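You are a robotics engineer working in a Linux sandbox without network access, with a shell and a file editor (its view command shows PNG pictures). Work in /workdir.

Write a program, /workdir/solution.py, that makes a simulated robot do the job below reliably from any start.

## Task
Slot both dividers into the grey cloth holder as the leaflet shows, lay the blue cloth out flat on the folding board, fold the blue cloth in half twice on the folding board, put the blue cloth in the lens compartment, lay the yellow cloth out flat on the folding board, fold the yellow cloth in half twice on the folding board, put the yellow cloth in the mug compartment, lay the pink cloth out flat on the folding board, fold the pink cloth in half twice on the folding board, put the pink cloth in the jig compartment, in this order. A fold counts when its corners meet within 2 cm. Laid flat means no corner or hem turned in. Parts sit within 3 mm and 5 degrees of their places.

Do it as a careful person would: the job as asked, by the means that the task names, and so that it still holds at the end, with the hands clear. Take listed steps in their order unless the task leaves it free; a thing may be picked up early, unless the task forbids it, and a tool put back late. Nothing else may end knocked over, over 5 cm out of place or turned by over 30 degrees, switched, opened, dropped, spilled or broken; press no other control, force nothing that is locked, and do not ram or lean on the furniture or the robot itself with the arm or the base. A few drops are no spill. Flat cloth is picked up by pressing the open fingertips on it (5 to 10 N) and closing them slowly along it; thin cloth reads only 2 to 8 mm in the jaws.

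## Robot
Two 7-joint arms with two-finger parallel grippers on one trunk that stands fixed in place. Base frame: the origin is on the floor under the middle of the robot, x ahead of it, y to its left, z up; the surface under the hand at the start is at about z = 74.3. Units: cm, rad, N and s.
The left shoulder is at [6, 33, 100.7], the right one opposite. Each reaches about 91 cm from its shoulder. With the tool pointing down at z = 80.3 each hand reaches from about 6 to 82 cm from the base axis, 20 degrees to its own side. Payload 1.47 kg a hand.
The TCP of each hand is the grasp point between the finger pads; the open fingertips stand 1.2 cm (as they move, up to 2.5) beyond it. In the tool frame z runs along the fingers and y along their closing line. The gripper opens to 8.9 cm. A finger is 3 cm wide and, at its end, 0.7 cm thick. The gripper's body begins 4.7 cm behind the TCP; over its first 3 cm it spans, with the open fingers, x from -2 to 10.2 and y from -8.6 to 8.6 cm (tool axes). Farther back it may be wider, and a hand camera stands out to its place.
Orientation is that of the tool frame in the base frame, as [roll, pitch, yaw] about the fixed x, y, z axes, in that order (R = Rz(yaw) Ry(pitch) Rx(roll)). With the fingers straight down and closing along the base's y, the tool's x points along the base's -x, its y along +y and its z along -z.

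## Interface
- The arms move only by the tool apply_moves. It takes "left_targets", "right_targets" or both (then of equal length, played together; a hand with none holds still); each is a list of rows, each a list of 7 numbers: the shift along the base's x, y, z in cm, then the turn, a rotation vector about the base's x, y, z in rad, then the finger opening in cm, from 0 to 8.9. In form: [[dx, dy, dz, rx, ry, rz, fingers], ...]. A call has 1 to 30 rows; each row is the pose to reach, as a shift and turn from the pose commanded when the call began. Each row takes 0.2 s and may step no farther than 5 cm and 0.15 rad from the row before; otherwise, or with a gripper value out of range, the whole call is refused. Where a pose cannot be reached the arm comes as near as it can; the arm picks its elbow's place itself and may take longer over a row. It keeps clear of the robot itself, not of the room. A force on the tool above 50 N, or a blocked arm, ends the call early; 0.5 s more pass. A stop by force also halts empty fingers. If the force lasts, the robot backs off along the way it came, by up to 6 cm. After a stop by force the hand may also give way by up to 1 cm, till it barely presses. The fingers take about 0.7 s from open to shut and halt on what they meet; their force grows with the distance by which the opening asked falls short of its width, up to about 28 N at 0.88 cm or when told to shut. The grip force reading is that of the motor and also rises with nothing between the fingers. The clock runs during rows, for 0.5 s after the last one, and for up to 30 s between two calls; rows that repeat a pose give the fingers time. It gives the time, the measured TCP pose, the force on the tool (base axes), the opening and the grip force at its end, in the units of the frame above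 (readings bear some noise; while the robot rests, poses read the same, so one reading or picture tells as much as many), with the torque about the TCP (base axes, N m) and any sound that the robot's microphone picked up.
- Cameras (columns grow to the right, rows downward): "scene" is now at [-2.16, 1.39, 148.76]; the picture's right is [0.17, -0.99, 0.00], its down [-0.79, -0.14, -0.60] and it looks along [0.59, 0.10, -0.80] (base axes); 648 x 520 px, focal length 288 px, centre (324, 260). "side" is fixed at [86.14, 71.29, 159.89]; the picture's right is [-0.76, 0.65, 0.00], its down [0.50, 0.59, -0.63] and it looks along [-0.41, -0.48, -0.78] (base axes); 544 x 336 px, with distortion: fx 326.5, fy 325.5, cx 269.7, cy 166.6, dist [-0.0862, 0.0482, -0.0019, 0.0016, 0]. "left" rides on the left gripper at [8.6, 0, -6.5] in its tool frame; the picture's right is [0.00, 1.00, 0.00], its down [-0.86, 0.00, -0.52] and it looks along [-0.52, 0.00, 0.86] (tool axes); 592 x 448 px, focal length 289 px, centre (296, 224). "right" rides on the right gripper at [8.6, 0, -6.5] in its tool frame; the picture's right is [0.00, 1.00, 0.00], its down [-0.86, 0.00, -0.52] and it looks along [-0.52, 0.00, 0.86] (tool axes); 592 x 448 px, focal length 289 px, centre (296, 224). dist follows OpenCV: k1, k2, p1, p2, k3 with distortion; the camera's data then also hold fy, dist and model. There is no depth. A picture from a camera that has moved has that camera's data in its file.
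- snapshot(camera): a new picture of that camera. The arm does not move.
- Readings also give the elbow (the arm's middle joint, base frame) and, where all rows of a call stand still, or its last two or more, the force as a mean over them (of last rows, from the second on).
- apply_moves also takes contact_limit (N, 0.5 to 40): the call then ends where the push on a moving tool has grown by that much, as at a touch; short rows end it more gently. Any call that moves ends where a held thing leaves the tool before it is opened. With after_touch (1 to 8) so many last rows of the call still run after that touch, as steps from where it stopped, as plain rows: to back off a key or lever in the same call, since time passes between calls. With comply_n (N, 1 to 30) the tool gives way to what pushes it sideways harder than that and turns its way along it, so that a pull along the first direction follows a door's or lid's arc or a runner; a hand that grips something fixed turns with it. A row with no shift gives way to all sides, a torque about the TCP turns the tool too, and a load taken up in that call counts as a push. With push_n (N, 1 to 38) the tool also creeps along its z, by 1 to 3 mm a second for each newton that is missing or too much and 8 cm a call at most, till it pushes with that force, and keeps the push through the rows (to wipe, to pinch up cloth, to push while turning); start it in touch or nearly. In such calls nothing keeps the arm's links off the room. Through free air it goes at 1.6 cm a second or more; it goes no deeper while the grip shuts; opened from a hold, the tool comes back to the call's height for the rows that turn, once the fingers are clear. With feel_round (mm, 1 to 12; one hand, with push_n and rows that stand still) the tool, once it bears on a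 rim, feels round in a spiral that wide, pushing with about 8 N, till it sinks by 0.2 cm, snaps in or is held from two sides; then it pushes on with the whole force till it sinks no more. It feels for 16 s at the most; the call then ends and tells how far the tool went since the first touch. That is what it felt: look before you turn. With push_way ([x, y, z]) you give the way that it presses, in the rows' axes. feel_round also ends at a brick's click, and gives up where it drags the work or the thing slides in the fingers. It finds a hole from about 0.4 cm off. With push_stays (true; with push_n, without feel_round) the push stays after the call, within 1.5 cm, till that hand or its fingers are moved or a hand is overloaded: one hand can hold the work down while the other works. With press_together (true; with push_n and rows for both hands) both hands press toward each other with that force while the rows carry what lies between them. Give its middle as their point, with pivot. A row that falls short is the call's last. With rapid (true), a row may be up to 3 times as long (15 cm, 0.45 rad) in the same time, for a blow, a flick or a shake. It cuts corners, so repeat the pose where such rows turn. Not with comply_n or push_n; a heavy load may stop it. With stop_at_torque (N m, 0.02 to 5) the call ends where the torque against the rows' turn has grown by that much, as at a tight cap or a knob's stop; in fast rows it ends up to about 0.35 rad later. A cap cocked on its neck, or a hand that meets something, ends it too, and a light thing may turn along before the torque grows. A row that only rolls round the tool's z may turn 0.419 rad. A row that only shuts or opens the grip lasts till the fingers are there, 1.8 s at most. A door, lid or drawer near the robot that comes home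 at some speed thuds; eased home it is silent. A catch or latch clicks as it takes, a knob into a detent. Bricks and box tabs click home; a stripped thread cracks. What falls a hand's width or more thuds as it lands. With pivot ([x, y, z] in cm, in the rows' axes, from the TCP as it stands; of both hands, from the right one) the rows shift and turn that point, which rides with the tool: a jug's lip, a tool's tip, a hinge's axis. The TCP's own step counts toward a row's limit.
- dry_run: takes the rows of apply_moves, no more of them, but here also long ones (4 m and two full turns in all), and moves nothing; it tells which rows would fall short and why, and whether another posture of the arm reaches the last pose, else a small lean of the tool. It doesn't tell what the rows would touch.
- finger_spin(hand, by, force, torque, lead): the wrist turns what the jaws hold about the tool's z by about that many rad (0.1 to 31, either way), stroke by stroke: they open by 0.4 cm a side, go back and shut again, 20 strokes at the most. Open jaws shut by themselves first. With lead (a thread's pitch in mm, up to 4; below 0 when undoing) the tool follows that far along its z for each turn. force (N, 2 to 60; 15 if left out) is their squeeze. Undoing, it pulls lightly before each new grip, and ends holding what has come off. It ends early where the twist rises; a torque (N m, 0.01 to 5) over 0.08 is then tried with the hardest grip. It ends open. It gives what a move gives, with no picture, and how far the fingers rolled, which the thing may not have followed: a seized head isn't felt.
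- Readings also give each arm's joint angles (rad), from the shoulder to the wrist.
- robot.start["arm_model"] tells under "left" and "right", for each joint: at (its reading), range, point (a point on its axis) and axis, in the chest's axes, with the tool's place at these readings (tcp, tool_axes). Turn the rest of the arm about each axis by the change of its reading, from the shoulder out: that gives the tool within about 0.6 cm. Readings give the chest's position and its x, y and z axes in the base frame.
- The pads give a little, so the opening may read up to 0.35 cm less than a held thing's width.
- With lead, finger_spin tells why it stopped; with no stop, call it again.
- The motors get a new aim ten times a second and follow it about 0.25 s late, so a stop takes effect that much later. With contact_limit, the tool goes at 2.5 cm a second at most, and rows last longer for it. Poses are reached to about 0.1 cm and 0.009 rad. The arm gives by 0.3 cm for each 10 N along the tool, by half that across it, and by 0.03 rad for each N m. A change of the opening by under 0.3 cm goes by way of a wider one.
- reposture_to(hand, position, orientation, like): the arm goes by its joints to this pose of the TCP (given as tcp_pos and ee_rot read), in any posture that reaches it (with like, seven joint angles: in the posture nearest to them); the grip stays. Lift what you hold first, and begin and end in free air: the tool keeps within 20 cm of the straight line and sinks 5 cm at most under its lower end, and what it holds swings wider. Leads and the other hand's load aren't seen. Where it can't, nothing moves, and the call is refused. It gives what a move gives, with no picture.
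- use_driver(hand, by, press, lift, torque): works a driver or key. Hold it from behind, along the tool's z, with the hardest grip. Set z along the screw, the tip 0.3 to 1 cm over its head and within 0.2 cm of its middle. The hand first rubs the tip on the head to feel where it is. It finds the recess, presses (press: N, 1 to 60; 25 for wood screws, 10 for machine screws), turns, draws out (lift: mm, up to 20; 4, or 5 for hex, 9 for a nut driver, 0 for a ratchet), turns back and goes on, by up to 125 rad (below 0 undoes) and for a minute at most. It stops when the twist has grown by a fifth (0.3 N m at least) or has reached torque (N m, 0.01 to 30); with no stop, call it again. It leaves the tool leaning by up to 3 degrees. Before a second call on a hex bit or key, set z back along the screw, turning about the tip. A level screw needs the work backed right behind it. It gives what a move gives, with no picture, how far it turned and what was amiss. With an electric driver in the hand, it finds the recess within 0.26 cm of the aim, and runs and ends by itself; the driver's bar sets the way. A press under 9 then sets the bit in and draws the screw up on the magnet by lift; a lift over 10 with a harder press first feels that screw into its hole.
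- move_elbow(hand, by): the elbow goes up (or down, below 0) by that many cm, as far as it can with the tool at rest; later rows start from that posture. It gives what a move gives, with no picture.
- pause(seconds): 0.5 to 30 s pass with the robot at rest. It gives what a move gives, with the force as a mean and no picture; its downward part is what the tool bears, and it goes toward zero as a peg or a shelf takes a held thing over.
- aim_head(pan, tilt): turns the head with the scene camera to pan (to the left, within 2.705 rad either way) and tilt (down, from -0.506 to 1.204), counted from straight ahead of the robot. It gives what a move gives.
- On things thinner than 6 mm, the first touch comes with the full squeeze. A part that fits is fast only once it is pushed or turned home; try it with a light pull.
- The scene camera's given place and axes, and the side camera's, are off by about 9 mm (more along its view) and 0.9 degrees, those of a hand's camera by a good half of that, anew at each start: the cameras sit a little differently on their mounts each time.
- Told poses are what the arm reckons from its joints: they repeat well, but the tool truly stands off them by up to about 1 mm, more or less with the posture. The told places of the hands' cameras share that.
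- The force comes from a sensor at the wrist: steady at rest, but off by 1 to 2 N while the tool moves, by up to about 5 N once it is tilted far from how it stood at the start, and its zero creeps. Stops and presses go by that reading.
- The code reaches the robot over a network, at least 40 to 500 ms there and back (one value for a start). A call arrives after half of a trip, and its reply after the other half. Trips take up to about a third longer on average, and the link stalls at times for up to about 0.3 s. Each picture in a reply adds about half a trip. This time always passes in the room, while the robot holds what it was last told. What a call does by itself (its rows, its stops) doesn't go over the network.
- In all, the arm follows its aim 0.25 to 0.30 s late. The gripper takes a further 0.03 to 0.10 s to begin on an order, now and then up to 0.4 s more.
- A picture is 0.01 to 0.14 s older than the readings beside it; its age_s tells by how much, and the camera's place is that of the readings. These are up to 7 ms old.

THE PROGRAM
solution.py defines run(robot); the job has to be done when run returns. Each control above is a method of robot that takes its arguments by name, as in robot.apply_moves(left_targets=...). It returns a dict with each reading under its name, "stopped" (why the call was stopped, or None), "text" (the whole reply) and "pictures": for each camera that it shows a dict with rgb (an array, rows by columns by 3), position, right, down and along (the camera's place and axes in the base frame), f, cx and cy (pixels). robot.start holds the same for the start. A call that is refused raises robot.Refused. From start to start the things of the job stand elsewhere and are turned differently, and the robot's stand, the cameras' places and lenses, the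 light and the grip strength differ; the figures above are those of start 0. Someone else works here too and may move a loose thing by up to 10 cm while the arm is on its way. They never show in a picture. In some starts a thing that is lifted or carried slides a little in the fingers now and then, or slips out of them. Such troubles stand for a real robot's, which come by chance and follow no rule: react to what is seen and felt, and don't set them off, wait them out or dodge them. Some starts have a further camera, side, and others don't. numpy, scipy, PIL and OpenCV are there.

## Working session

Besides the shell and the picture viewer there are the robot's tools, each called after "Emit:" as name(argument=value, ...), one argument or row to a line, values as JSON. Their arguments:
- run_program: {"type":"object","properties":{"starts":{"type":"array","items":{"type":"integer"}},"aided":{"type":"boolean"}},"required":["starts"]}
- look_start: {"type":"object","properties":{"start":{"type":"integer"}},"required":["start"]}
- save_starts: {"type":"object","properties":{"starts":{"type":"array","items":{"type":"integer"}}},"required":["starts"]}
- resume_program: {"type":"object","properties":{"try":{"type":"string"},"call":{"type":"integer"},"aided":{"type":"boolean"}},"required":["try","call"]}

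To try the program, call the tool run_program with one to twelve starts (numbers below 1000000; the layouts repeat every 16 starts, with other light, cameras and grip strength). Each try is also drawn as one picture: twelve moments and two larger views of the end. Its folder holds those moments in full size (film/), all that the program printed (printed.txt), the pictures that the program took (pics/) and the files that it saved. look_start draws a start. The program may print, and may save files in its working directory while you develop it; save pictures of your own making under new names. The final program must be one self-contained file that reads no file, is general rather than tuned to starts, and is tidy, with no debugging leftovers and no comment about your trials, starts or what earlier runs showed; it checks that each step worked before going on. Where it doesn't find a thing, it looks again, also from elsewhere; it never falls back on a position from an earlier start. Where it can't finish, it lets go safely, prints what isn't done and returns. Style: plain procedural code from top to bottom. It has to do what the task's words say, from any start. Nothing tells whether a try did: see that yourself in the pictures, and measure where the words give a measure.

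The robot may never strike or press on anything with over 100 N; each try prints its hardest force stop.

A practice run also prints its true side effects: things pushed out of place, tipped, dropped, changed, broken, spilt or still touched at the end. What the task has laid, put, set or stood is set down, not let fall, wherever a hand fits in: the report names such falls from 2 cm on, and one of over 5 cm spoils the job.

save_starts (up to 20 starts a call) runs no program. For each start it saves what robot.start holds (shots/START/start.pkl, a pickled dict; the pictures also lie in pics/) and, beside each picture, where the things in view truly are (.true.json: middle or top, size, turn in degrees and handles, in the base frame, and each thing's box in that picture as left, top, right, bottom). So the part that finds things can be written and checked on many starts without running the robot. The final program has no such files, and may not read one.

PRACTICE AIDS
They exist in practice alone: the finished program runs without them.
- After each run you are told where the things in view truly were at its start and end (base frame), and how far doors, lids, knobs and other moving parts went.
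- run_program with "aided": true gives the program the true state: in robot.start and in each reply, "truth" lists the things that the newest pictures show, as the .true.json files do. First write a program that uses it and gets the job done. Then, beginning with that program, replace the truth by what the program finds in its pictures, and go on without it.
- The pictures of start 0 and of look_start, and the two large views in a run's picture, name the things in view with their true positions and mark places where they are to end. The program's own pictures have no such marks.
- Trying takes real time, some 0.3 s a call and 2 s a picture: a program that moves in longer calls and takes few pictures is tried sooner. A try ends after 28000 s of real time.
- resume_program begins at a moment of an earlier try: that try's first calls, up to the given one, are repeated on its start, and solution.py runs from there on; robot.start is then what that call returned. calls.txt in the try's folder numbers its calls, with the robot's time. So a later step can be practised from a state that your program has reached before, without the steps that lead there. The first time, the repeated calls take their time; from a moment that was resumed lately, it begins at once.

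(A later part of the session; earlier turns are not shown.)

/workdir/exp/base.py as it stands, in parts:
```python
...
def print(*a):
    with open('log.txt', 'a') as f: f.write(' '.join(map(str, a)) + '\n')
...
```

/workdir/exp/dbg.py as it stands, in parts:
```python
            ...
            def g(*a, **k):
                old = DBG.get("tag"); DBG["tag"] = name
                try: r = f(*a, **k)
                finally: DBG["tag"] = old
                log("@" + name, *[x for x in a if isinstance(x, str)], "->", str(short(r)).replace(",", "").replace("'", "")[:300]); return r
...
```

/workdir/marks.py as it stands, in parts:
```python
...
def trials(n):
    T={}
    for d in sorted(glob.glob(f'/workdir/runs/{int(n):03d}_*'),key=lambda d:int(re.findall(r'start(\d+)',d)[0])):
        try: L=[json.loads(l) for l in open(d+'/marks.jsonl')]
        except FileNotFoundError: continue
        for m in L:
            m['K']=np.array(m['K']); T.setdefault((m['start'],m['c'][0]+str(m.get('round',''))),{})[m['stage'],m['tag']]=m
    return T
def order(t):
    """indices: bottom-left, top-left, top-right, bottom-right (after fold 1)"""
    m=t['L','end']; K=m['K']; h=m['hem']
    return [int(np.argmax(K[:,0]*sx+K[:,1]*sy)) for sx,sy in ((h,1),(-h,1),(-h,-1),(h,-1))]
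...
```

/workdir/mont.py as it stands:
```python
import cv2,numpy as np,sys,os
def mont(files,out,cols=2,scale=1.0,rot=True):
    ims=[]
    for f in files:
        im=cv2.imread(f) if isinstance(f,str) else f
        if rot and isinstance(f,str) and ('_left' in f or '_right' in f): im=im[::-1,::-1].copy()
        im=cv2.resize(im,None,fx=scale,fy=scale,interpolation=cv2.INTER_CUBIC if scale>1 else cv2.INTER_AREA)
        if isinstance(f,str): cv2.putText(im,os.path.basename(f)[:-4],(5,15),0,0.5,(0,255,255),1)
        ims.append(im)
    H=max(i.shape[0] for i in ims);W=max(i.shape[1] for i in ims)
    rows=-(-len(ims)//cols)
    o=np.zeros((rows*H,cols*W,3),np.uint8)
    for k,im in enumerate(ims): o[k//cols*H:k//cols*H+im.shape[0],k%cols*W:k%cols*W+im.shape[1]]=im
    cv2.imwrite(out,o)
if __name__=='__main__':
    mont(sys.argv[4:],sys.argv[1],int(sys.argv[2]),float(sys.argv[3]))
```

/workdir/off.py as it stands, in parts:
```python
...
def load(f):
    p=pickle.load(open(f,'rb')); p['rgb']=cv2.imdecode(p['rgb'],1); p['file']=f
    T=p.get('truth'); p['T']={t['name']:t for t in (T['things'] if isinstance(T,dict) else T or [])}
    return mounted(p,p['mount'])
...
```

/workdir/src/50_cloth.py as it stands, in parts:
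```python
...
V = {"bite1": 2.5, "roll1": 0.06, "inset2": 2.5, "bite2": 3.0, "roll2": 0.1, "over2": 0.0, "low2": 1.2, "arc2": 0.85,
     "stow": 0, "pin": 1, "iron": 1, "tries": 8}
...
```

```bash
cd /workdir; cat exp/dbg.py exp/c3.py exp/e10.py; cat marks.py stages.py zoom.py ed.py seq.py
```

```text
import time, pickle, builtins
def log(*a):
    with open("log.txt", "a") as f: f.write(" ".join(map(str, a)) + "\n")
def rnd(a, n=2): return np.round(np.asarray(a, float), n).tolist()
DBG = {"n": 0, "truth": None, "calls": 0}
_send = send
def send(job, rows, **options):
    import inspect
    t = time.time()
    r = _send(job, rows, **options)
    DBG["truth"] = r.get("truth") or DBG["truth"]; DBG["calls"] += 1
    who = ">".join([f.function for f in inspect.stack(0)[1:5] if f.function not in ("move", "g", "<module>", "_run_code", "_run_module_as_main")][:2][::-1])
    s = f"  #{DBG['calls']} [{who}] t={r['time']}"
    for h in rows:
        s += f" | {h[0]} {rnd(job['pose'][h][:6])} F={r[h+'_wrist_force']} o={r[h+'_opening']} g={r[h+'_grasp_force']}"
        if DBG.get("joints"): s += f" T={r[h+'_ft_torque']} j={rnd(r[h+'_joint angles'])}"
    extra = [l[:170] for l in r["text"].split("\n") if not l.startswith(("time", "stops so far", "left_", "right_", "chest", "head pan", "left joints", "right joints"))]
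    extra = ["TOUCH" if "changed by as much as was asked" in e else "!! " + e for e in extra]
    log(s, *extra)
    if DBG.get('show'): show(DBG['show'])
    return r
_photo = photo
def photo(job, camera):
    r = job["robot"].snapshot(camera=camera); DBG["calls"] += 1
    p = dict(r["pictures"][camera], camera=camera)
    DBG["truth"] = r.get("truth") or DBG["truth"]
    DBG["n"] += 1
    p["id"] = DBG["n"]
    d = dict(p, truth=r.get("truth"), mount={h: m.copy() for h, m in job["mount"].items()}, pose={h: q.copy() for h, q in job["pose"].items()}, tag=DBG.get("tag"),
             known={k: job[k] for k in ("board", "holder", "shoulder", "tint") if k in job})
    d["rgb"] = cv2.imencode(".png", p["rgb"])[1]
    pickle.dump(d, open(f"p{DBG['n']:03d}.pkl", "wb"))
    log(f"  #{DBG['calls']} photo p{DBG['n']:03d} {camera} {DBG.get('tag')}")
    return p
def truth(name):
    T = DBG["truth"]
    for t in (T["things"] if isinstance(T, dict) else T or []):
        if t["name"] == name: return t
def show(name):
    t = truth(name)
    log("   TRUTH", name, None if t is None else {k: t[k] for k in t if k not in ("name", "box", "size")})
def short(r):
    if isinstance(r, np.ndarray): return rnd(r) if r.size < 20 else r.shape
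    if isinstance(r, (float, np.floating)): return round(float(r), 2)
    if isinstance(r, np.bool_): return bool(r)
    if isinstance(r, (tuple, list)): return [short(x) for x in r[:6]]
    if isinstance(r, dict): return "view" if "rgb" in r else "job" if "robot" in r else {k: short(x) for k, x in r.items()}
    return r
def traced(*names):
    for name in names:
        def wrap(f, name):
            def g(*a, **k):
                old = DBG.get("tag"); DBG["tag"] = name
                try: r = f(*a, **k)
                finally: DBG["tag"] = old
                log("@" + name, *[x for x in a if isinstance(x, str)], "->", str(short(r)).replace(",", "").replace("'", "")[:300]); return r
            return g
        globals()[name] = wrap(globals()[name], name)
def layout():
    return int(np.argmin(np.linalg.norm(np.array([[50.0, 13.5, 42.8, 45.5], [50.0, -1.5, 42.3, 26.6], [40.0, -21.5, 33.3, 11.3], [50.0, 13.5, 42.8, 45.9], [45.0, -6.5, 35.3, 20.9], [45.0, 3.5, 35.7, 30.3], [50.0, 3.5, 42.0, 37.3], [45.0, -1.5, 37.6, 30.0], [45.0, 3.5, 39.4, 35.0], [45.0, 3.5, 37.0, 34.0], [45.0, 3.5, 38.0, 36.1], [45.0, 3.5, 36.4, 34.9], [50.0, 13.5, 40.8, 45.5], [40.0, -31.5, 34.0, 3.1], [50.0, 8.5, 44.8, 41.0], [55.0, 3.5, 50.0, 34.2]]) - (truth("folding board")["top"][:2] + truth("blue cloth")["centre"][:2]), axis=1)))
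import os, json
START = int(os.getcwd().split("start")[-1].split("_")[0]) if "start" in os.getcwd() else 0
def mark(job, c, tag):
    t = truth(c + " cloth")
    if t is None: return
    with open("marks.jsonl", "a") as f:
        f.write(json.dumps(dict(start=START, c=c, stage=DBG.get("stage"), tag=tag, K=rnd(np.array(t["own_corners"]) - job["board"][:3]), open=t["lies_open"], top=round(t["top_z"] - 74.3, 1),
            hands={h: rnd(job["pose"][h][:3] - job["board"][:3]) + [job["reply"][h + "_opening"]] for h in HANDS}, V=V, t=job["reply"]["time"], hem=float(np.cos(hem_side(job))))) + "\n")
def snap(job, hands, tag):
    old = DBG.get("tag"); DBG["tag"] = "z " + tag
    for h in hands: photo(job, h)
    DBG["tag"] = old
def stage(name, c):
    DBG["stage"] = name; DBG["tag"] = name + " " + c
traced("fetch_cloth", "pull_open", "slide_cloth", "spread", "take_edge", "still_there", "grab")
def run(robot):
    job = connect(robot); survey(job); b = job["board"]; DBG["joints"] = 1
    try:
        for c in SLOTS: slot_divider(job, c)
    except Unfinished as e: log("@FAIL", c, e)
    for n, c in enumerate(LABELS):
        k = START % 12
        V.update([dict(inset2=6.5), dict(inset2=5.0), dict(inset2=4.0)][(k + n) % 3], pin=int((k // 3 + n) % 4 > 0), stow=(k + n) % 4)
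        log("@" + c, job["reply"]["time"])
        try:
            stage("L", c); o = lay_out(job, c, None); mark(job, c, "end")
            stage("F1", c); fold_once(job, c, o)
            o = find_cloth(job, c, b[:2] + 6.5 * heading(hem_side(job)), 36, 0.5); mark(job, c, "end")
            stage("F2", c); fold_again(job, c, o)
            o = find_cloth(job, c, middle_of(o) + [0, 6.5], 30, 0.8); mark(job, c, "end")
            stage("S", c); stow(job, c, o)
            o = find_cloth(job, c, from_frame(job["holder"], LABELS[c])[:2], 30, 0.8); mark(job, c, "end")
            if holder_gap(job, middle_of(o)) > 0: break
        except Unfinished as e: log("@FAIL", e); break
import json,glob,sys,re,numpy as np
np.set_printoptions(precision=1,suppress=True,linewidth=220)
def trials(n):
    T={}
    for d in sorted(glob.glob(f'/workdir/runs/{int(n):03d}_*'),key=lambda d:int(re.findall(r'start(\d+)',d)[0])):
        try: L=[json.loads(l) for l in open(d+'/marks.jsonl')]
        except FileNotFoundError: continue
        for m in L:
            m['K']=np.array(m['K']); T.setdefault((m['start'],m['c'][0]+str(m.get('round',''))),{})[m['stage'],m['tag']]=m
    return T
def order(t):
    """indices: bottom-left, top-left, top-right, bottom-right (after fold 1)"""
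    m=t['L','end']; K=m['K']; h=m['hem']
    return [int(np.argmax(K[:,0]*sx+K[:,1]*sy)) for sx,sy in ((h,1),(-h,1),(-h,-1),(h,-1))]
def f(v): return ' '.join('%4.1f'%x for x in np.ravel(v))
from off import *
# stages.py run starts stage-list cols px : last far look of each stage per cloth
def crop(p,c,k,R,z=74.7,dots=True):
    t=p['T'].get(c+' cloth'); cen=np.array(t['centre'][:2]) if t else on_level(p,np.array([296,160.]),74.3)[:2]
    R=np.array(R); im=up(resample(p,p['rgb'],level_grid(cen-R,cen+R-1e-3,z,k))[0]); im=np.clip(255*(im/255.)**0.8,0,255).astype(np.uint8)
    n=np.array(im.shape[:2])
    if t and dots:
        for q in t['own_corners']:
            u=(n-1-(on_level(p,project(p,q),z)[:2]-(cen-R))*k)[::-1]*8
            cv2.circle(im,(int(u[0]),int(u[1])),12,(0,255,0) if q[2]>74.75 else (255,255,255),-1,cv2.LINE_AA,3)
    return label(im,f"{p['file'].split('start')[-1][:-4]} {p['tag'][:4]}")
def lasts(d):
    L={}
    for p in loadall(d):
        if p['tag'] and p['camera']!='scene' and p['eye'][2]>97: L[p['tag']]=p
    return L
if __name__=='__main__':
    ims=[]; k=float(sys.argv[5]); R=[float(x) for x in sys.argv[6].split(',')]
    for d in runs(sys.argv[1]):
        if sys.argv[2]!='all' and d.split('start')[-1] not in sys.argv[2].split(','): continue
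        for tag,p in lasts(d).items():
            if tag.split()[0] in sys.argv[3].split(','): ims.append(crop(p,tag.split()[1],k,R))
    mont(ims,'/workdir/view/a.png',int(sys.argv[4]),1)
from off import *
# zoom.py dirs tags cols scale
ims=[]; tags=sys.argv[2].split(','); cols=int(sys.argv[3]); k=float(sys.argv[4])
for d in sum([runs(n) if n.isdigit() else glob.glob('/workdir/runs/'+n) for n in sys.argv[1].split(',')],[]):
    for p in loadall(d):
        if p['tag'] and p['tag'][:2]=='z ' and any(p['tag'][2:].startswith(t) for t in tags) and p['camera']!='scene':
            im=cv2.resize(p['rgb'][200:390,186:406,::-1],None,fx=k,fy=k,interpolation=cv2.INTER_CUBIC)
            im=np.clip(255*(im/255.)**0.7,0,255).astype(np.uint8)
            ims.append(label(im,f"{d.split('start')[-1]} p{p['id']} {p['tag'][2:]}"))
mont(ims,'/workdir/view/b.png',cols,1); print(len(ims))
import re,glob
def sub(name, new):
    for path in glob.glob('/workdir/src/*.py'):
        s=open(path).read()
        m=re.search(r'^def '+name+r'\(.*?(?=^def |^# -----|\Z)', s, re.S|re.M)
        if m:
            open(path,'w').write(s[:m.start()]+(new.strip('\n')+'\n\n\n' if new.strip() else '')+s[m.end():]); return
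    raise KeyError(name)
def rep(old, new):
    hits=[p for p in glob.glob('/workdir/src/*.py') for _ in range(open(p).read().count(old))]
    assert len(hits)==1,(old,hits)
    s=open(hits[0]).read(); open(hits[0],'w').write(s.replace(old,new))
import sys,glob,re
S={'fetch_cloth':'F','shake_out':'K','slide_cloth':'s','spread':'P','press_flat':'p','brush':'b'}
for d in sorted(glob.glob(f'/workdir/runs/{int(sys.argv[1]):03d}_*'),key=lambda d:int(re.findall(r'start(\d+)',d)[0])):
    out=d.split('/')[-1]+': '
    for l in open(d+'/log.txt'):
        w=l.split()
        if not w: continue
        if '!!' in l:
            t=l.split('!!')[1]
            out+='['+w[0][1:]+('L' if 'left the tool' in t else 'F' if 'force on the tool' in t else 'M' if 'meet' in t else 'S' if 'stretched' in t else 'J' if 'joint' in t else 'B' if 'block' in t else 'T' if 'thud' in t else '?')+']'
        elif w[0][1:] in S: out+=S[w[0][1:]]+' '
        elif w[0] in('@take_edge','@still_there','@grab'):
            if w[-1]=='False': out+={'@take_edge':'x','@still_there':'m','@grab':'g'}[w[0]]
        elif w[0][0]=='@': out+='\n   '+l[1:].strip().replace(',','').replace("'",'')[:int(sys.argv[2]) if len(sys.argv)>2 else 140]+' '
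    print(out)
```

```bash
cd /workdir; cat off.py; python3 - <<'E'
import json,glob
f=sorted(glob.glob('shots/0/pics/*scene*.true.json'))[0]
T=json.load(open(f))
for t in (T['things'] if isinstance(T,dict) else T): print(json.dumps(t)[:700])
E
nproc; free -g
```

```text
"""offline helpers: loads src/*.py into this namespace"""
import glob,pickle,os,sys,re
exec(''.join(open(f).read() for f in sorted(glob.glob('/workdir/src/*.py'))))
from mont import mont
np.set_printoptions(precision=2,suppress=True,linewidth=200)
def load(f):
    p=pickle.load(open(f,'rb')); p['rgb']=cv2.imdecode(p['rgb'],1); p['file']=f
    T=p.get('truth'); p['T']={t['name']:t for t in (T['things'] if isinstance(T,dict) else T or [])}
    return mounted(p,p['mount'])
def loadall(d): return [load(f) for f in sorted(glob.glob(d+'/p[0-9]*.pkl'))]
def runs(n): return sorted(glob.glob(f'/workdir/runs/{int(n):03d}_*'),key=lambda d:int(re.findall(r'start(\d+)',d)[0]))
def up(im):
    """level grid image (x cols, y rows) -> robot's view (x up, y left), BGR"""
    im=im.swapaxes(0,1)[::-1,::-1]
    return np.ascontiguousarray(im[...,::-1]) if im.ndim==3 else cv2.cvtColor(np.ascontiguousarray(im),cv2.COLOR_GRAY2BGR)
def label(im,t,y=14): cv2.putText(im,str(t),(3,y),0,0.45,(0,0,0),3); cv2.putText(im,str(t),(3,y),0,0.45,(0,255,255),1); return im
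def pic(p): return label(np.ascontiguousarray(p['rgb'][::-1,::-1,::-1] if p['camera']!='scene' else p['rgb'][...,::-1]),f"{p['file'][-17:-4]} {p['tag']}")
{"name": "green divider", "centre": [69.0, 13.5, 76.6], "size": [33.8, 0.4, 4.5], "yaw": -90.0, "tilt": 0, "foot_top_z": [74.4, 78.9], "box": [273, 211, 371, 232]}
{"name": "orange divider", "centre": [73.0, 13.5, 76.6], "size": [33.8, 0.4, 4.5], "yaw": -90.0, "tilt": 0, "foot_top_z": [74.4, 78.9], "box": [276, 203, 371, 221]}
{"name": "blue cloth", "centre": [42.8, 45.5, 75.4], "corners": [[33.3, 38.0, 74.4], [47.3, 36.5, 75.2], [54.5, 53.0, 74.2], [35.3, 55.5, 74.1]], "top_z": 80.4, "own_corners": [[47.9, 37.5, 75.8], [54.5, 53.0, 74.2], [35.3, 55.5, 74.1], [33.3, 38.0, 74.4]], "lies_open": 0.47, "box": [166, 244, 240, 305]}
{"name": "folding board", "top": [50.0, 13.5, 74.3], "size": [32.0, 32.0], "yaw": 90.0}
{"name": "lens compartment", "top": [43.9, -14.9, 74.4], "size": [16.6, 16.6], "yaw": 90.0}
{"name": "yellow cloth", "centre": [54.8, 43.5, 75.5], "corners": [[49.6, 49.2, 74.1], [49.5, 34.4, 74.1], [59.9, 35.5, 76.7], [60.0, 52.2, 74.8]], "top_z": 78.5, "own_corners": [[49.5, 34.4, 74.1], [58.7, 34.6, 74.1], [60.0, 50.8, 74.1], [49.6, 49.2, 74.1]], "lies_open": 0.31, "box": [203, 228, 255, 266]}
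{"name": "mug compartment", "top": [43.9, -32.1, 74.4], "size": [16.6, 16.6], "yaw": 90.0}
{"name": "pink cloth", "centre": [71.1, 47.4, 75.2], "corners": [[64.4, 56.0, 74.1], [61.1, 38.3, 74.1], [81.6, 38.5, 74.7], [78.9, 58.6, 74.1]], "top_z": 78.1, "own_corners": [[81.6, 38.5, 74.7], [78.9, 58.6, 74.1], [64.4, 56.0, 74.1], [61.1, 38.3, 74.1]], "lies_open": 0.51, "box": [203, 194, 263, 233]}
{"name": "jig compartment", "top": [61.1, -14.9, 74.4], "size": [16.6, 16.6], "yaw": 90.0}
2
               total        used        free      shared  buff/cache   available
Mem:               3           0           3           0           0           3
Swap:              0           0           0
```

```bash
cd /workdir; python3 - <<'E'
from marks import *
T=trials(17)
for k,t in T.items():
    if ('F2','end') not in t or ('F2','held') not in t: continue
    o=order(t); V=t['F2','end']['V']
    K1=t['F1','end']['K'][o]
    H=t['F2','held']['K'][o]
    E=t['F2','end']['K'][o]
    def sp(K): 
        return max(np.linalg.norm(K[i,:2]-K[j,:2]) for i in range(4) for j in range(4))
    S=t.get(('S','end'))
    print(k,'ins',V['inset2'],'pin',V['pin'],'top-bot R',f((K1[2]-K1[3])[:2]),'open',t['F2','pinched']['hands']['right'][3],t['F2','held']['hands']['right'][3],'held y',f(H[:,1]),'end',f(E[:,1]),'x',f(E[:,0]),'sp %.1f'%sp(E), 'stow',V['stow'],'%.1f'%sp(S['K']) if S else '', t['S','pinched']['hands']['right'][3] if ('S','pinched') in t else '')
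E
```

```text
(0, 'b') ins 6.5 pin 0 top-bot R -0.8  0.2 open 0.76 0.2 held y 12.2 12.2 12.2 -2.5 end 11.8 11.8 12.0 -3.1 x -12.7 -12.2 -11.4 -13.2 sp 15.2 stow 0 22.7 0.41
(0, 'y') ins 5.0 pin 1 top-bot R  1.1  0.5 open 0.2 0.2 held y 13.5 13.7 10.4  9.5 end 13.3 13.5 13.2 11.9 x -12.1 -11.5 -10.5 -11.6 sp 1.7 stow 1 1.9 0.76
(1, 'b') ins 5.0 pin 0 top-bot R  1.8  0.2 open 0.23 0.23 held y 13.3 13.2  9.0 -4.4 end 13.1 12.9 10.9 -5.6 x -11.1 -9.7 -8.6 -15.4 sp 19.4 stow 1 10.5 0.75
(1, 'y') ins 4.0 pin 1 top-bot R  0.7  0.3 open 0.35 0.32 held y 12.5 12.5 10.1  8.1 end 12.7 12.7 13.7 12.7 x -11.2 -11.6 -10.7 -11.4 sp 1.3 stow 2 2.9 0.43
(1, 'p') ins 6.5 pin 1 top-bot R  1.6 -0.2 open 0.2 0.2 held y 13.3 12.4 12.5 11.9 end 13.4 12.6 13.8 12.2 x -11.7 -11.9 -9.8 -11.6 sp 2.4 stow 3 4.7 0.29
(2, 'b') ins 4.0 pin 0 top-bot R -0.8  0.3 open 0.28 0.28 held y 12.9 12.6  9.1  8.2 end 12.0 11.7 11.2  8.5 x 13.6 13.3 12.1 12.9 sp 3.6 stow 2 6.8 0.64
(2, 'y') ins 6.5 pin 1 top-bot R  1.5  1.0 open 0.25 0.25 held y 12.3 12.5 14.5  8.4 end 12.0 12.3 14.7 14.6 x 14.2 13.4 13.8 11.5 sp 3.7 stow 3 12.4 0.67
(2, 'p') ins 5.0 pin 1 top-bot R  0.5  0.6 open 0.28 0.28 held y 11.8 11.7 10.2  8.3 end 12.9 12.6 13.6 13.0 x 12.9 11.2 12.3 12.2 sp 1.7 stow 0 2.6 0.45
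(4, 'b') ins 5.0 pin 1 top-bot R  1.3  0.3 open 0.32 0.32 held y 12.4 12.0  8.9 -1.6 end 12.4 12.1 14.8 -0.9 x -10.4 -10.5 -4.3 -16.1 sp 19.6 stow 0 24.0 0.48
(4, 'y') ins 4.0 pin 1 top-bot R  1.8 -0.4 open 0.24 0.24 held y 12.8 12.6 10.0  9.5 end 11.8 11.6 12.7 11.8 x -13.0 -12.5 -10.2 -12.3 sp 2.9 stow 1 4.9 0.32
(4, 'p') ins 6.5 pin 1 top-bot R  1.9 -0.4 open 0.4 0.24 held y 12.3 11.4  8.5 -0.4 end 12.1 11.1 13.2 -1.3 x -11.8 -12.1 -10.0 -14.9 sp 15.3 stow 2 5.4 0.64
(5, 'b') ins 4.0 pin 1 top-bot R -3.7  0.8 open 0.65 0.33 held y 13.9 12.8 10.2 10.8 end 13.7 13.3 14.2 13.3 x -15.3 -17.0 -15.4 -12.8 sp 4.2 stow 1 5.2 0.88
(6, 'b') ins 6.5 pin 1 top-bot R  0.5 -0.2 open 0.2 0.2 held y 13.5 13.0  9.6 -0.0 end 13.9 13.4  9.9  1.6 x -10.6 -10.7 -6.8 -14.6 sp 12.9 stow 2 12.0 0.65
(6, 'y') ins 5.0 pin 1 top-bot R -1.3 -0.1 open 0.45 0.25 held y 13.3 12.6 10.1 -1.1 end 13.3 12.4 12.1 -1.2 x -11.8 -13.1 -12.3 -15.2 sp 14.9 stow 3 12.3 0.28
(6, 'p') ins 4.0 pin 0 top-bot R -3.2 -0.2 open 0.53 0.33 held y 13.0 13.2 12.1 10.3 end 12.7 12.9 13.1 11.9 x -12.4 -12.1 -12.8 -10.7 sp 2.5 stow 0 2.7 1.07
(7, 'b') ins 5.0 pin 1 top-bot R  1.0  1.0 open 0.77 0.72 held y 13.9 13.7  9.3 -0.1 end 17.1 16.8 16.4  4.3 x -10.3 -11.8 -4.2 -15.6 sp 16.6 stow 3 19.2 0.32
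(7, 'y') ins 4.0 pin 1 top-bot R  1.0 -0.1 open 0.77 0.24 held y 13.5 13.3  8.9 -6.0 end 13.7 13.4 10.0 -6.0 x -11.5 -11.8 -10.7 -16.5 sp 20.3 stow 0 22.4 0.8
(7, 'p') ins 6.5 pin 0 top-bot R  1.3 -0.3 open 0.24 0.24 held y 12.4 11.4  9.5 -0.9 end 12.3 11.4 12.8 -0.3 x -12.9 -13.8 -11.0 -16.3 sp 14.1 stow 1 9.3 0.48
(8, 'b') ins 4.0 pin 1 top-bot R -1.0  0.3 open 0.59 0.59 held y 14.0 13.2  9.8 10.2 end 14.7 14.0 14.9 14.1 x -11.6 -12.4 -12.4 -11.4 sp 1.3 stow 0 2.3 0.87
(10, 'b') ins 5.0 pin 1 top-bot R -1.6  0.1 open 0.64 0.2 held y 13.8 12.9 11.5 10.1 end 13.8 13.0 12.3  9.7 x -11.0 -12.4 -11.4 -11.2 sp 4.1 stow 2 3.7 0.32
(10, 'y') ins 4.0 pin 0 top-bot R -0.4  0.1 open 0.48 0.24 held y 13.5 13.3 10.3 -1.9 end 13.2 13.0 12.9 -3.3 x -11.4 -10.2 -10.8 -15.5 sp 17.1 stow 3 15.8 0.36
(11, 'b') ins 4.0 pin 1 top-bot R -3.6 -1.8 open 0.36 0.36 held y 15.0 14.5 10.5 10.3 end 15.1 14.6 15.6 10.1 x -8.2 -8.8 -8.3 -8.4 sp 5.5 stow 3 5.0 0.48
(11, 'y') ins 6.5 pin 0 top-bot R  6.2  1.2 open 0.72 0.32 held y 13.1 12.6 10.4  9.8 end 11.6 11.2 12.1 10.5 x -13.2 -12.4 -7.4 -11.4 sp 5.8 stow 0 6.5 0.84
(11, 'p') ins 5.0 pin 1 top-bot R  1.0 -0.1 open 0.65 0.2 held y 14.1 13.6  8.6 -1.5 end 13.8 13.2 12.1 -1.6 x -12.3 -12.8 -11.6 -17.2 sp 16.2 stow 1 14.3 0.72
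(15, 'b') ins 6.5 pin 1 top-bot R  2.1 -0.4 open 0.32 0.32 held y 13.1 12.1 10.0 -0.5 end 16.0 15.0 14.4  3.4 x -9.5 -11.0 -7.6 -14.0 sp 13.4 stow 3 11.6 0.83
(15, 'y') ins 5.0 pin 1 top-bot R  1.0  0.1 open 0.4 0.25 held y 13.9 13.8  9.7  9.5 end 14.4 14.3 14.8 12.8 x -10.0 -10.2 -8.8 -10.1 sp 2.4 stow 0 4.9 0.65
(45, 'b') ins 6.5 pin 1 top-bot R -0.3  2.8 open 0.18 0.18 held y 11.2 10.7  6.0 -1.1 end 10.6 10.1  6.1 -0.3 x 13.9 15.2 10.2 14.3 sp 10.9 stow 1 10.3 0.78
(45, 'y') ins 5.0 pin 0 top-bot R -0.4  0.6 open 0.41 0.3 held y 11.8 12.4 11.9  8.0 end 12.5 13.2 14.2 11.6 x 15.7 15.3 13.9 14.1 sp 2.6 stow 2 4.0 0.7
```

```bash
cd /workdir; python3 - <<'E'
from marks import *
T=trials(17)
print('bottom L/R movement (along hem dir, y) at held, opened, end | top-bottom L, R at opened | at end (x,y,z)')
for k,t in T.items():
    if ('F1','opened') not in t: continue
    o=order(t); h=t['L','end']['hem']; s=np.array([h,1,1])
    K={g:t[g]['K'][o]*s for g in t if g[0] in('L','F1')}
    K0=K['L','end']
    pr=max(K0[1,2],K0[2,2])
    print('%2d%s'%k,'z0 %.1f %.1f'%(pr,max(K0[0,2],K0[3,2])),'|',' / '.join(f((K['F1',g]-K0)[[0,3],0]) for g in('held','opened','end')),'|',f((K['F1','opened'][[1,2]]-K['F1','opened'][[0,3]])[:,0]),'|',f(K['F1','end'][1]-K['F1','end'][0]),' ',f(K['F1','end'][2]-K['F1','end'][3]), '| w %.1f %.1f len %.1f %.1f'%(K0[0,1]-K0[3,1],K0[1,1]-K0[2,1],K0[0,0]-K0[1,0],K0[3,0]-K0[2,0]))
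E
```

```text
bottom L/R movement (along hem dir, y) at held, opened, end | top-bottom L, R at opened | at end (x,y,z)
 0b z0 0.8 0.3 | -0.1  0.4 /  0.1  0.4 / -0.2  0.2 | -1.5  0.5 | -0.6 -0.1  1.3    0.8  0.2 -0.2 | w 25.4 25.0 len 25.6 24.7
 0y z0 1.4 0.8 |  0.1  0.2 /  0.1  0.2 / -0.2 -0.2 | -2.1 -1.2 | -0.7  0.0  0.6   -1.1  0.5  0.7 | w 24.9 25.2 len 24.9 24.7
 1b z0 0.4 0.5 | -0.8  1.1 / -1.8  1.2 / -2.0  0.8 | -2.5 -3.0 | -2.3 -0.3  0.2   -1.8  0.2  0.5 | w 25.3 24.7 len 25.2 23.9
 1y z0 1.0 0.1 | -0.4 -0.1 / -0.4  0.1 / -0.8 -0.1 | -0.4 -0.9 |  0.3 -0.2  1.1   -0.7  0.3  0.8 | w 25.8 25.4 len 25.1 25.1
 1p z0 0.6 0.2 | -0.3  0.2 /  0.1  0.3 / -0.3  0.2 | -1.2 -1.7 |  0.0 -0.8  1.6   -1.6 -0.2  0.4 | w 25.9 25.7 len 24.5 25.3
 2b z0 1.0 0.9 |  1.0 -0.3 /  1.1 -0.1 /  0.8 -0.5 | -0.6 -0.8 | -0.4 -0.3  0.8   -0.8  0.3  0.1 | w 25.5 25.0 len 25.1 24.6
 2y z0 0.2 0.2 |  1.5 -0.2 /  1.3 -0.2 /  1.1  0.2 | -5.4 -2.6 | -0.9  0.2  0.9    1.5  1.0  0.2 | w 26.1 25.5 len 25.5 24.3
 2p z0 0.9 1.1 |  0.8 -0.5 /  1.2 -0.5 /  0.9 -0.7 | -2.2 -0.6 | -1.6 -0.2  0.7    0.5  0.6  1.3 | w 25.2 24.9 len 23.7 25.3
 4b z0 0.1 0.8 | -0.6  0.5 / -0.5  0.6 / -0.8  0.6 | -1.2 -1.6 |  0.1 -0.4  1.0   -1.3  0.3  1.4 | w 24.0 24.1 len 25.3 23.5
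 4y z0 0.5 1.0 |  0.2  0.3 /  0.3  0.3 /  0.0  0.0 | -1.5 -1.9 | -0.6 -0.2  1.0   -1.8 -0.4 -0.1 | w 25.4 25.5 len 25.2 24.8
 4p z0 1.2 0.1 |  0.1  0.6 /  0.2  0.7 / -0.1  0.4 | -0.8 -2.2 |  0.4 -1.0  1.0   -1.9 -0.4  0.5 | w 24.4 25.5 len 24.3 25.3
 5b z0 1.2 0.9 |  1.0  0.1 /  3.1  0.0 /  2.7  0.9 | -4.4 -3.9 |  1.3 -1.6 -0.1    3.7  0.8  0.3 | w 24.3 24.4 len 25.5 24.5
 6b z0 0.1 0.5 | -0.2  0.0 / -0.1  0.3 / -0.6  0.0 | -1.2 -2.3 |  0.1 -0.6  1.2   -0.5 -0.2  1.4 | w 25.5 25.1 len 25.4 24.7
 6y z0 2.3 0.8 | -0.4  0.1 /  0.2  0.0 /  0.4 -0.1 |  0.7 -1.7 |  0.7 -0.8  0.3    1.3 -0.1  0.3 | w 25.4 24.1 len 23.2 25.0
 6p z0 0.9 0.9 |  0.2  0.5 /  0.2  0.5 / -0.2  0.3 | -1.0  2.2 | -0.5  0.0  0.4    3.2 -0.2  0.1 | w 24.2 24.6 len 25.4 23.8
 7b z0 0.4 0.2 | -0.2  0.3 / -0.4  0.4 / -1.1  4.3 |  0.7 -1.4 |  1.5 -0.4  0.5   -1.0  1.0  1.9 | w 25.0 24.7 len 25.6 25.0
 7y z0 0.6 1.4 | -0.5  0.6 / -0.4  1.3 / -0.8  1.0 | -0.8 -1.1 |  0.2 -0.4  1.0   -1.0 -0.1 -0.4 | w 25.7 25.9 len 25.1 23.9
 7p z0 0.1 0.1 |  1.4  0.5 /  1.4  0.5 /  0.9  0.2 | -0.5 -2.3 |  0.9 -1.0  1.7   -1.3 -0.3  1.3 | w 24.9 25.1 len 24.7 25.0
 8b z0 1.5 0.1 | -0.5  0.8 / -0.4  1.0 / -0.8  0.6 |  0.2  0.3 |  0.8 -1.2  0.1    1.0  0.3  1.5 | w 25.6 25.1 len 25.2 24.2
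10b z0 0.4 1.0 | -0.7 -0.2 / -0.1  0.2 / -0.3  0.1 | -2.7 -4.9 |  1.5 -1.1  0.4    1.6  0.1  0.6 | w 24.5 25.6 len 25.7 25.1
10y z0 1.0 0.9 |  0.2  0.5 /  0.3  0.5 / -0.1  0.1 | -2.5  0.1 | -1.7 -0.3  0.8    0.4  0.1  0.3 | w 25.2 25.4 len 24.8 24.7
11b z0 0.2 0.2 | -0.4  0.0 / -0.4  0.2 / -0.9  1.3 | -0.6  1.6 |  0.2 -0.7  1.3    3.6 -1.8  0.9 | w 23.4 24.7 len 24.0 21.5
11y z0 0.3 0.7 | -0.2  0.7 / -0.2  0.8 /  0.5  1.7 | -3.8 -4.3 | -0.3 -0.6  1.5   -6.2  1.2 -0.2 | w 25.5 25.4 len 25.0 24.9
11p z0 1.0 1.0 | -0.4  1.0 / -0.4  1.6 / -0.8  1.3 | -1.0 -1.1 |  0.3 -0.5  0.6   -1.0 -0.1 -0.1 | w 25.3 25.5 len 25.3 24.9
15b z0 0.1 0.7 | -0.8  1.1 / -1.0  1.3 / -1.0  0.9 | -0.2 -2.6 |  1.5 -1.0  0.9   -2.1 -0.4  1.6 | w 25.4 23.8 len 25.5 23.6
15y z0 0.2 0.1 | -0.1  0.6 / -0.6  0.9 / -0.9  0.7 | -1.0 -2.4 |  0.1 -0.3  1.1   -1.0  0.1  0.9 | w 25.0 25.3 len 25.1 24.7
45b z0 0.2 0.3 |  0.1 -0.3 /  0.1 -0.2 / -0.3 -0.8 | -3.1 -2.2 |  1.1 -0.2  0.0   -0.3  2.8  1.3 | w 25.6 23.0 len 25.5 22.2
45y z0 0.8 0.2 | -0.1  0.2 / -0.1  0.2 /  2.2 -0.4 | -2.3 -1.0 | -1.0  0.8  0.8   -0.4  0.6  1.1 | w 25.3 25.3 len 24.9 24.7
```

```bash
cd /workdir; python3 stages.py 17 0,1,4,7 F1 3 19 9,16
```

```text
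(no output)
```

View /workdir/view/a.png

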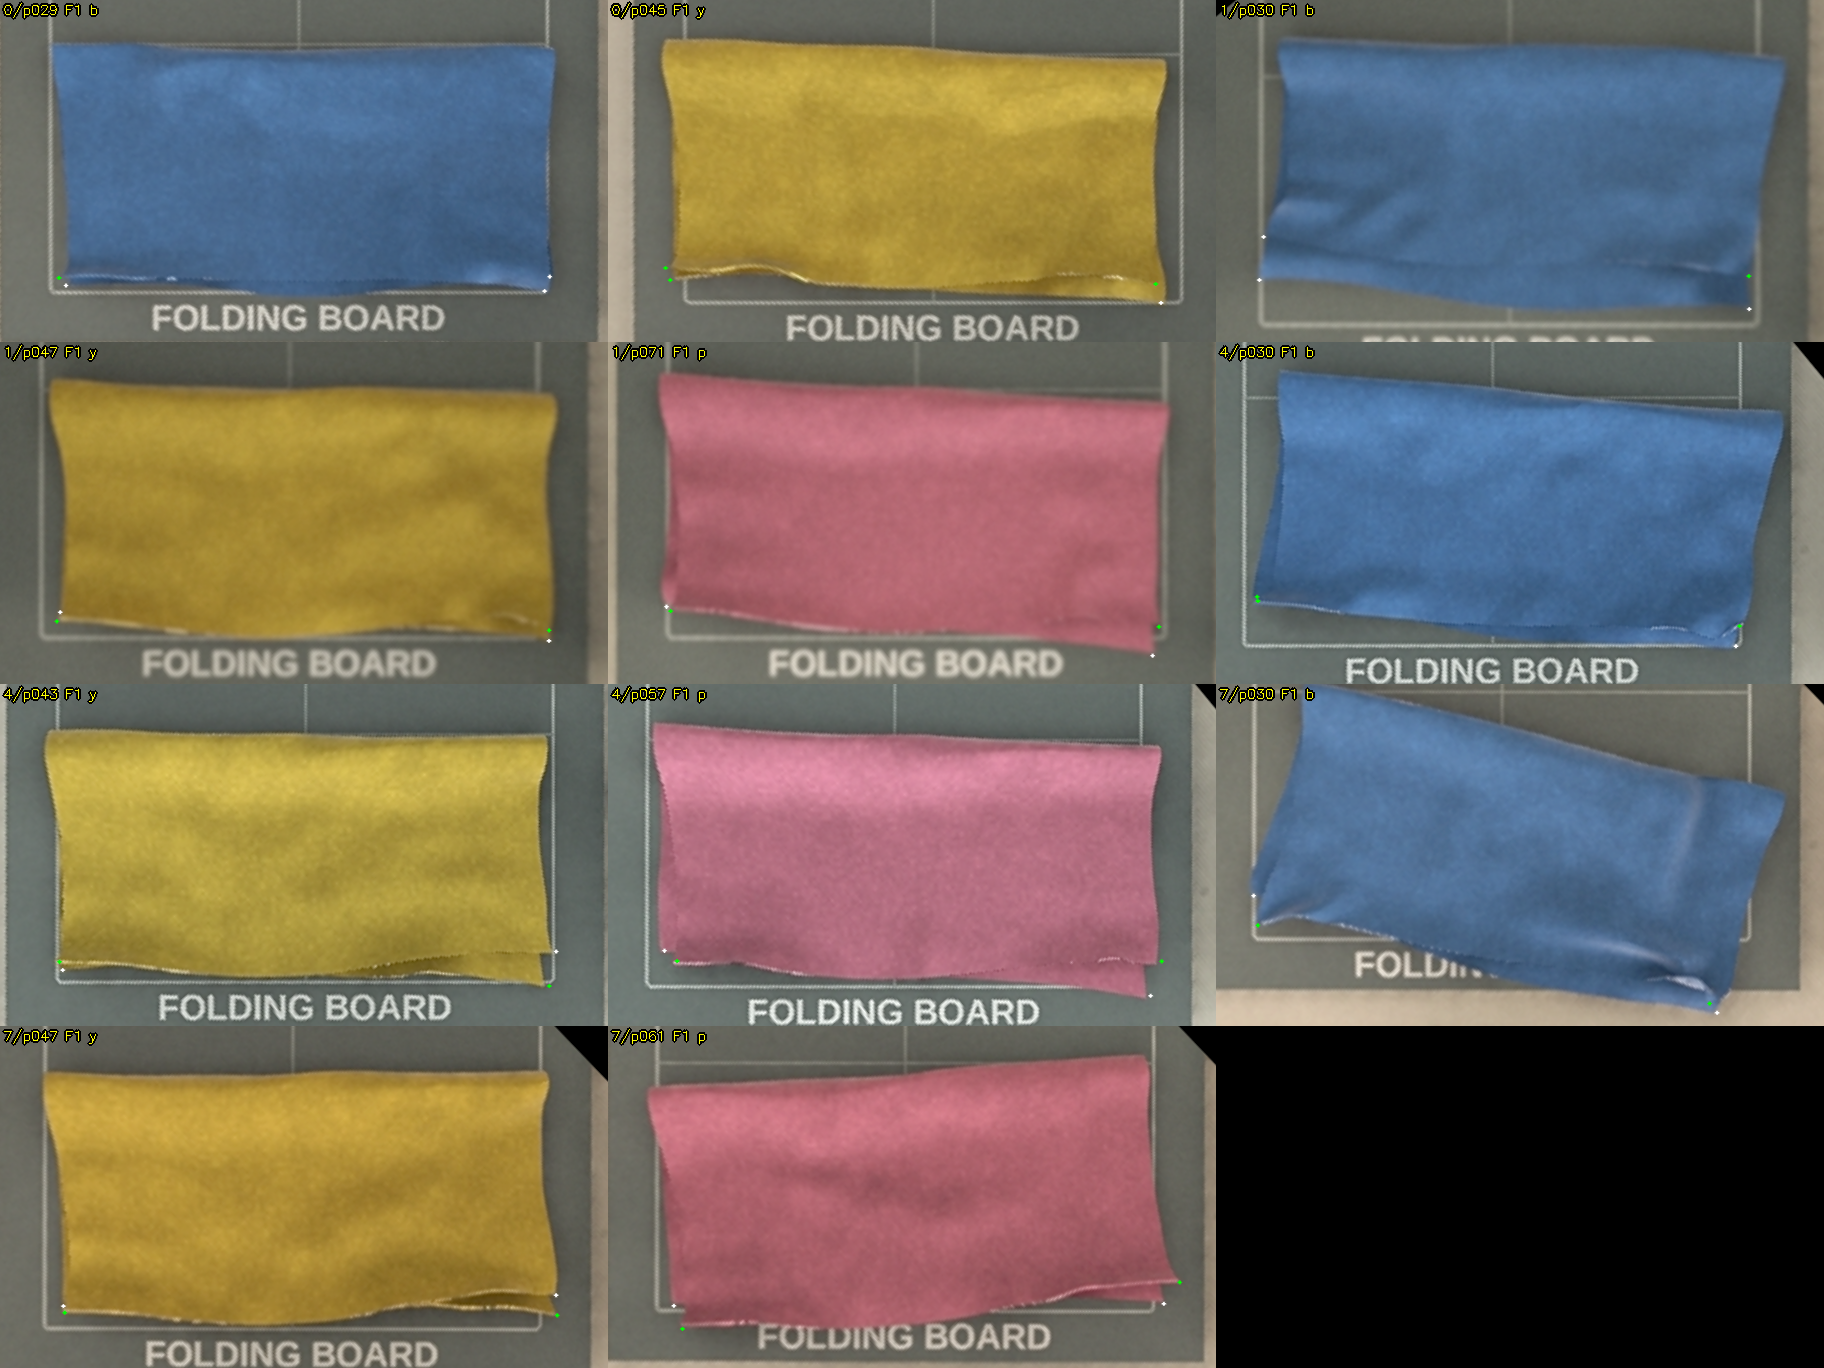

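```bash
cd /workdir; python3 - <<'E'
from marks import *
import pickle,os
T=trials(17)
for k,t in T.items():
    if ('F1','end') not in t: continue
    o=order(t)
    s='%2d%s '%k
    if ('L','laid') in t:
        m=t['L','laid']; H=np.array([m['hands'][h][:2] for h in('left','right')])
        g=[np.linalg.norm(H-m['K'][i,:2],axis=1).min()<7 for i in o]
        s+=''.join('G' if x else '.' for x in g)+' laid '+f(m['K'][o,2])+' top %.1f'%m['top']
    else: s+=' '*37
    for g in (('L','end'),('F1','opened'),('F1','end'),('F2','end'),('S','end')):
        if g in t: s+=' | '+f(t[g]['K'][o,2])+' t%.1f'%t[g]['top']
    print(s)
E
```

```text
 0b .GG. laid  0.1  0.1  1.1  0.3 top 1.2 |  0.1  0.1  0.8  0.3 t0.9 |  0.1  1.4  0.1  0.2 t1.5 |  0.1  1.4  0.1  0.2 t1.5 |  0.1  1.4  0.9  0.1 t3.8 |  0.1  6.2  4.3  0.1 t6.2
 0y G..G laid  1.4  0.1  1.4  0.2 top 1.5 |  0.8  0.1  1.4  0.1 t1.4 |  0.9  1.4  0.8  0.1 t1.6 |  0.8  1.4  0.8  0.1 t1.6 |  0.8  1.4  1.1  1.6 t3.2 |  1.4  1.6  1.1  2.4 t3.0
 1b G..G laid  0.1  0.1  0.4  1.0 top 1.1 |  0.1  0.1  0.4  0.5 t1.0 |  0.1  0.5  1.7  0.4 t1.9 |  0.1  0.3  0.9  0.4 t1.8 |  0.1  0.5  0.5  0.1 t4.3 |  0.2  1.4  4.6  1.4 t6.5
 1y .GG. laid  0.1  0.1  1.6  0.1 top 1.6 |  0.1  0.1  1.0  0.1 t1.0 |  0.1  1.6  1.5  0.4 t1.6 |  0.1  1.2  1.0  0.2 t1.5 |  0.1  0.9  1.4  1.9 t3.3 |  0.4  0.5  1.6  2.6 t3.2
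 1p .GG. laid  0.1  0.2  0.8  0.1 top 1.1 |  0.2  0.1  0.6  0.1 t1.1 |  0.1  2.0  0.5  0.1 t2.0 |  0.1  1.7  0.5  0.1 t1.7 |  0.1  1.4  0.5  1.4 t3.1 |  0.2  1.1  0.6  1.4 t5.4
 2b G..G laid  0.1  0.1  1.0  1.4 top 1.4 |  0.1  0.1  1.0  0.9 t1.2 |  0.1  0.9  0.7  0.8 t1.4 |  0.1  0.9  0.6  0.5 t1.4 |  0.1  0.8  1.6  2.0 t3.0 |  0.2  0.5  1.3  1.2 t2.9
 2y G..G laid  0.2  0.2  0.1  0.2 top 1.2 |  0.2  0.2  0.1  0.1 t1.0 |  0.1  1.7  2.6  0.1 t2.6 |  0.1  1.0  0.3  0.1 t1.6 |  0.1  0.1  0.7  1.7 t3.4 |  0.3  0.5  0.2  1.5 t5.7
 2p G..G laid  0.1  0.9  0.1  1.7 top 1.7 |  0.1  0.9  0.1  1.1 t1.7 |  0.1  1.6  2.1  1.1 t2.1 |  0.1  0.8  1.9  0.6 t1.9 |  0.1  0.3  1.8  2.1 t2.5 |  0.2  0.5  1.3  1.9 t2.2
 4b G..G laid  1.2  0.1  0.1  0.1 top 1.5 |  0.8  0.1  0.1  0.2 t1.2 |  0.8  1.8  1.6  0.1 t1.8 |  0.7  1.7  1.5  0.1 t1.7 |  0.7  1.7  0.2  0.8 t3.3 |  1.0  4.3  5.1  0.2 t6.6
 4y .GG. laid  0.1  0.3  0.6  1.0 top 1.3 |  0.1  0.1  0.5  1.0 t1.3 |  0.2  1.7  0.6  0.5 t1.7 |  0.3  1.3  0.4  0.5 t1.5 |  0.3  1.2  1.2  1.4 t3.6 |  0.2  1.5  1.9  1.9 t3.3
 4p .GG. laid  0.1  0.2  1.5  0.1 top 1.7 |  0.1  0.1  1.2  0.1 t1.7 |  0.1  1.7  1.5  0.1 t1.7 |  0.1  1.1  0.6  0.1 t1.5 |  0.1  1.2  1.6  0.1 t3.4 |  0.2  1.0  2.5  2.2 t3.2
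 5b .GG. laid  0.1  1.4  0.6  0.9 top 1.4 |  0.1  1.2  0.1  0.9 t1.4 |  0.1  2.2  1.4  0.9 t2.2 |  0.1  0.0  1.0  0.7 t1.9 |  0.1 -0.2  1.2  1.2 t2.7 |  0.2  0.2  1.3  1.1 t3.5
 6b G..G laid  0.5  0.1  0.1  0.1 top 1.3 |  0.5  0.1  0.1  0.1 t1.1 |  0.5  1.6  1.8  0.1 t1.8 |  0.3  1.5  1.5  0.1 t1.5 |  0.3  1.5  0.3  0.3 t3.0 |  0.2  1.4  0.4  1.4 t2.6
 6y G..G laid  1.4  2.3  0.1  0.1 top 2.3 |  0.8  2.3  0.1  0.1 t2.3 |  0.8  0.6  2.2  0.1 t2.4 |  0.2  0.5  0.4  0.1 t1.4 |  0.1  0.3  1.6  0.4 t2.7 |  0.6  0.2  1.7  0.3 t7.0
 6p .GG. laid  0.2  1.2  0.8  0.9 top 1.5 |  0.2  0.9  0.5  0.9 t1.5 |  0.2  0.9  2.2  0.8 t2.2 |  0.2  0.6  0.8  0.7 t1.4 |  0.1  0.1  1.3  1.1 t2.0 |  0.3  0.4  1.5  1.4 t2.3
 7b G..G laid  0.4  0.1  0.4  0.2 top 1.4 |  0.2  0.1  0.4  0.1 t1.4 |  0.3  1.2  1.4  0.1 t1.7 |  0.1  0.6  1.7 -0.2 t1.9 |  0.0  0.8  0.6  0.6 t3.5 |  0.2  2.5  1.2  0.2 t4.5
 7y .GG. laid  0.4  0.1  1.0  1.4 top 1.4 |  0.4  0.1  0.6  1.4 t1.4 |  0.2  1.6  0.9  1.0 t1.6 |  0.2  1.2  0.4  0.8 t1.6 |  0.2  1.2  0.5 -0.1 t3.0 |  3.2  3.4  4.8  0.7 t6.6
 7p .GG. laid  0.1  0.1  0.1  0.1 top 1.5 |  0.1  0.1  0.1  0.1 t1.5 |  0.1  2.6  1.5  0.1 t2.6 |  0.1  1.8  1.4  0.1 t1.8 |  0.1  1.5  0.7  0.3 t3.3 |  0.2  2.4  1.0  4.8 t4.8
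 8b .GG. laid  0.1  2.0  0.1  0.1 top 2.0 |  0.1  1.5  0.1  0.1 t1.5 |  0.1  0.2  2.4  0.1 t2.4 |  0.1  0.2  1.6  0.1 t1.6 |  0.1  0.1  1.0  1.9 t2.5 |  0.2  0.4  1.3  2.3 t2.3
10b G..G laid  1.0  0.2  0.4  1.1 top 1.3 |  0.5  0.2  0.4  1.0 t1.0 |  0.5  1.9  0.5  1.3 t2.1 |  0.2  0.6  1.6  1.0 t1.7 |  0.2  0.8  1.7  1.4 t2.4 |  0.3  1.1  2.0  1.2 t2.1
10y G..G laid  1.3  0.3  1.1  0.1 top 1.3 |  0.9  0.3  1.0  0.1 t1.0 |  0.7  1.4  0.6  0.1 t1.5 |  0.5  1.3  0.4  0.1 t1.4 |  0.5  0.7  1.0  0.9 t2.9 |  0.2  1.1  3.1  0.2 t3.3
11b                                       |  0.2  0.2  0.2  0.2 t1.8 |  0.2  1.6  2.0  0.2 t1.9 |  0.2  1.5  1.1  0.2 t1.5 |  0.2  1.0  0.8  2.4 t2.3 |  0.3  1.4  2.2  1.8 t2.5
11y .GG. laid  0.3  0.3  0.2  0.7 top 1.2 |  0.3  0.2  0.3  0.7 t1.2 |  0.4  1.4  2.1  0.8 t3.0 |  0.4  1.9  0.6  0.8 t2.0 |  0.4  2.0  0.7  3.6 t3.5 |  0.5  1.3  0.8  1.8 t2.9
11p G..G laid  1.3  0.3  1.0  0.6 top 1.2 |  1.0  0.3  1.0  0.4 t0.9 |  1.1  2.2  0.4  0.4 t2.1 |  1.1  1.7  0.3  0.4 t1.6 |  1.1  1.5  2.8  0.2 t2.8 |  1.1  2.0  4.9  2.6 t5.9
15b G..G laid  0.7  0.1  0.1  0.1 top 1.2 |  0.7  0.1  0.1  0.1 t1.3 |  0.5  1.7  1.3  0.1 t1.7 |  0.5  1.4  1.7  0.1 t1.7 |  0.4  1.3  0.4  0.1 t2.5 |  0.4  1.5  0.8  2.2 t6.1
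15y .GG. laid  0.1  0.2  0.1  0.1 top 1.4 |  0.1  0.2  0.1  0.1 t1.0 |  0.3  1.6  1.8  0.2 t1.8 |  0.1  1.2  1.2  0.3 t1.5 |  0.1  1.1  0.5  1.7 t3.3 |  1.3  1.3  0.9  1.4 t2.7
45b .GG. laid  0.1  0.3  0.1  0.3 top 1.3 |  0.1  0.2  0.1  0.3 t0.8 |  0.1  1.7  0.4  0.3 t1.7 |  0.1  0.1  1.4  0.1 t1.5 |  0.1  0.1  0.8  0.6 t2.6 |  0.2  0.2  2.0  4.9 t4.9
45y .GG. laid  0.2  1.2  0.2  0.1 top 1.3 |  0.2  0.8  0.1  0.1 t1.0 |  0.4  0.5  1.7  0.1 t1.7 |  0.2  1.0  1.2  0.1 t1.5 |  0.1  0.7  0.5  2.3 t3.5 |  0.3  0.9  0.2  2.9 t3.1
```

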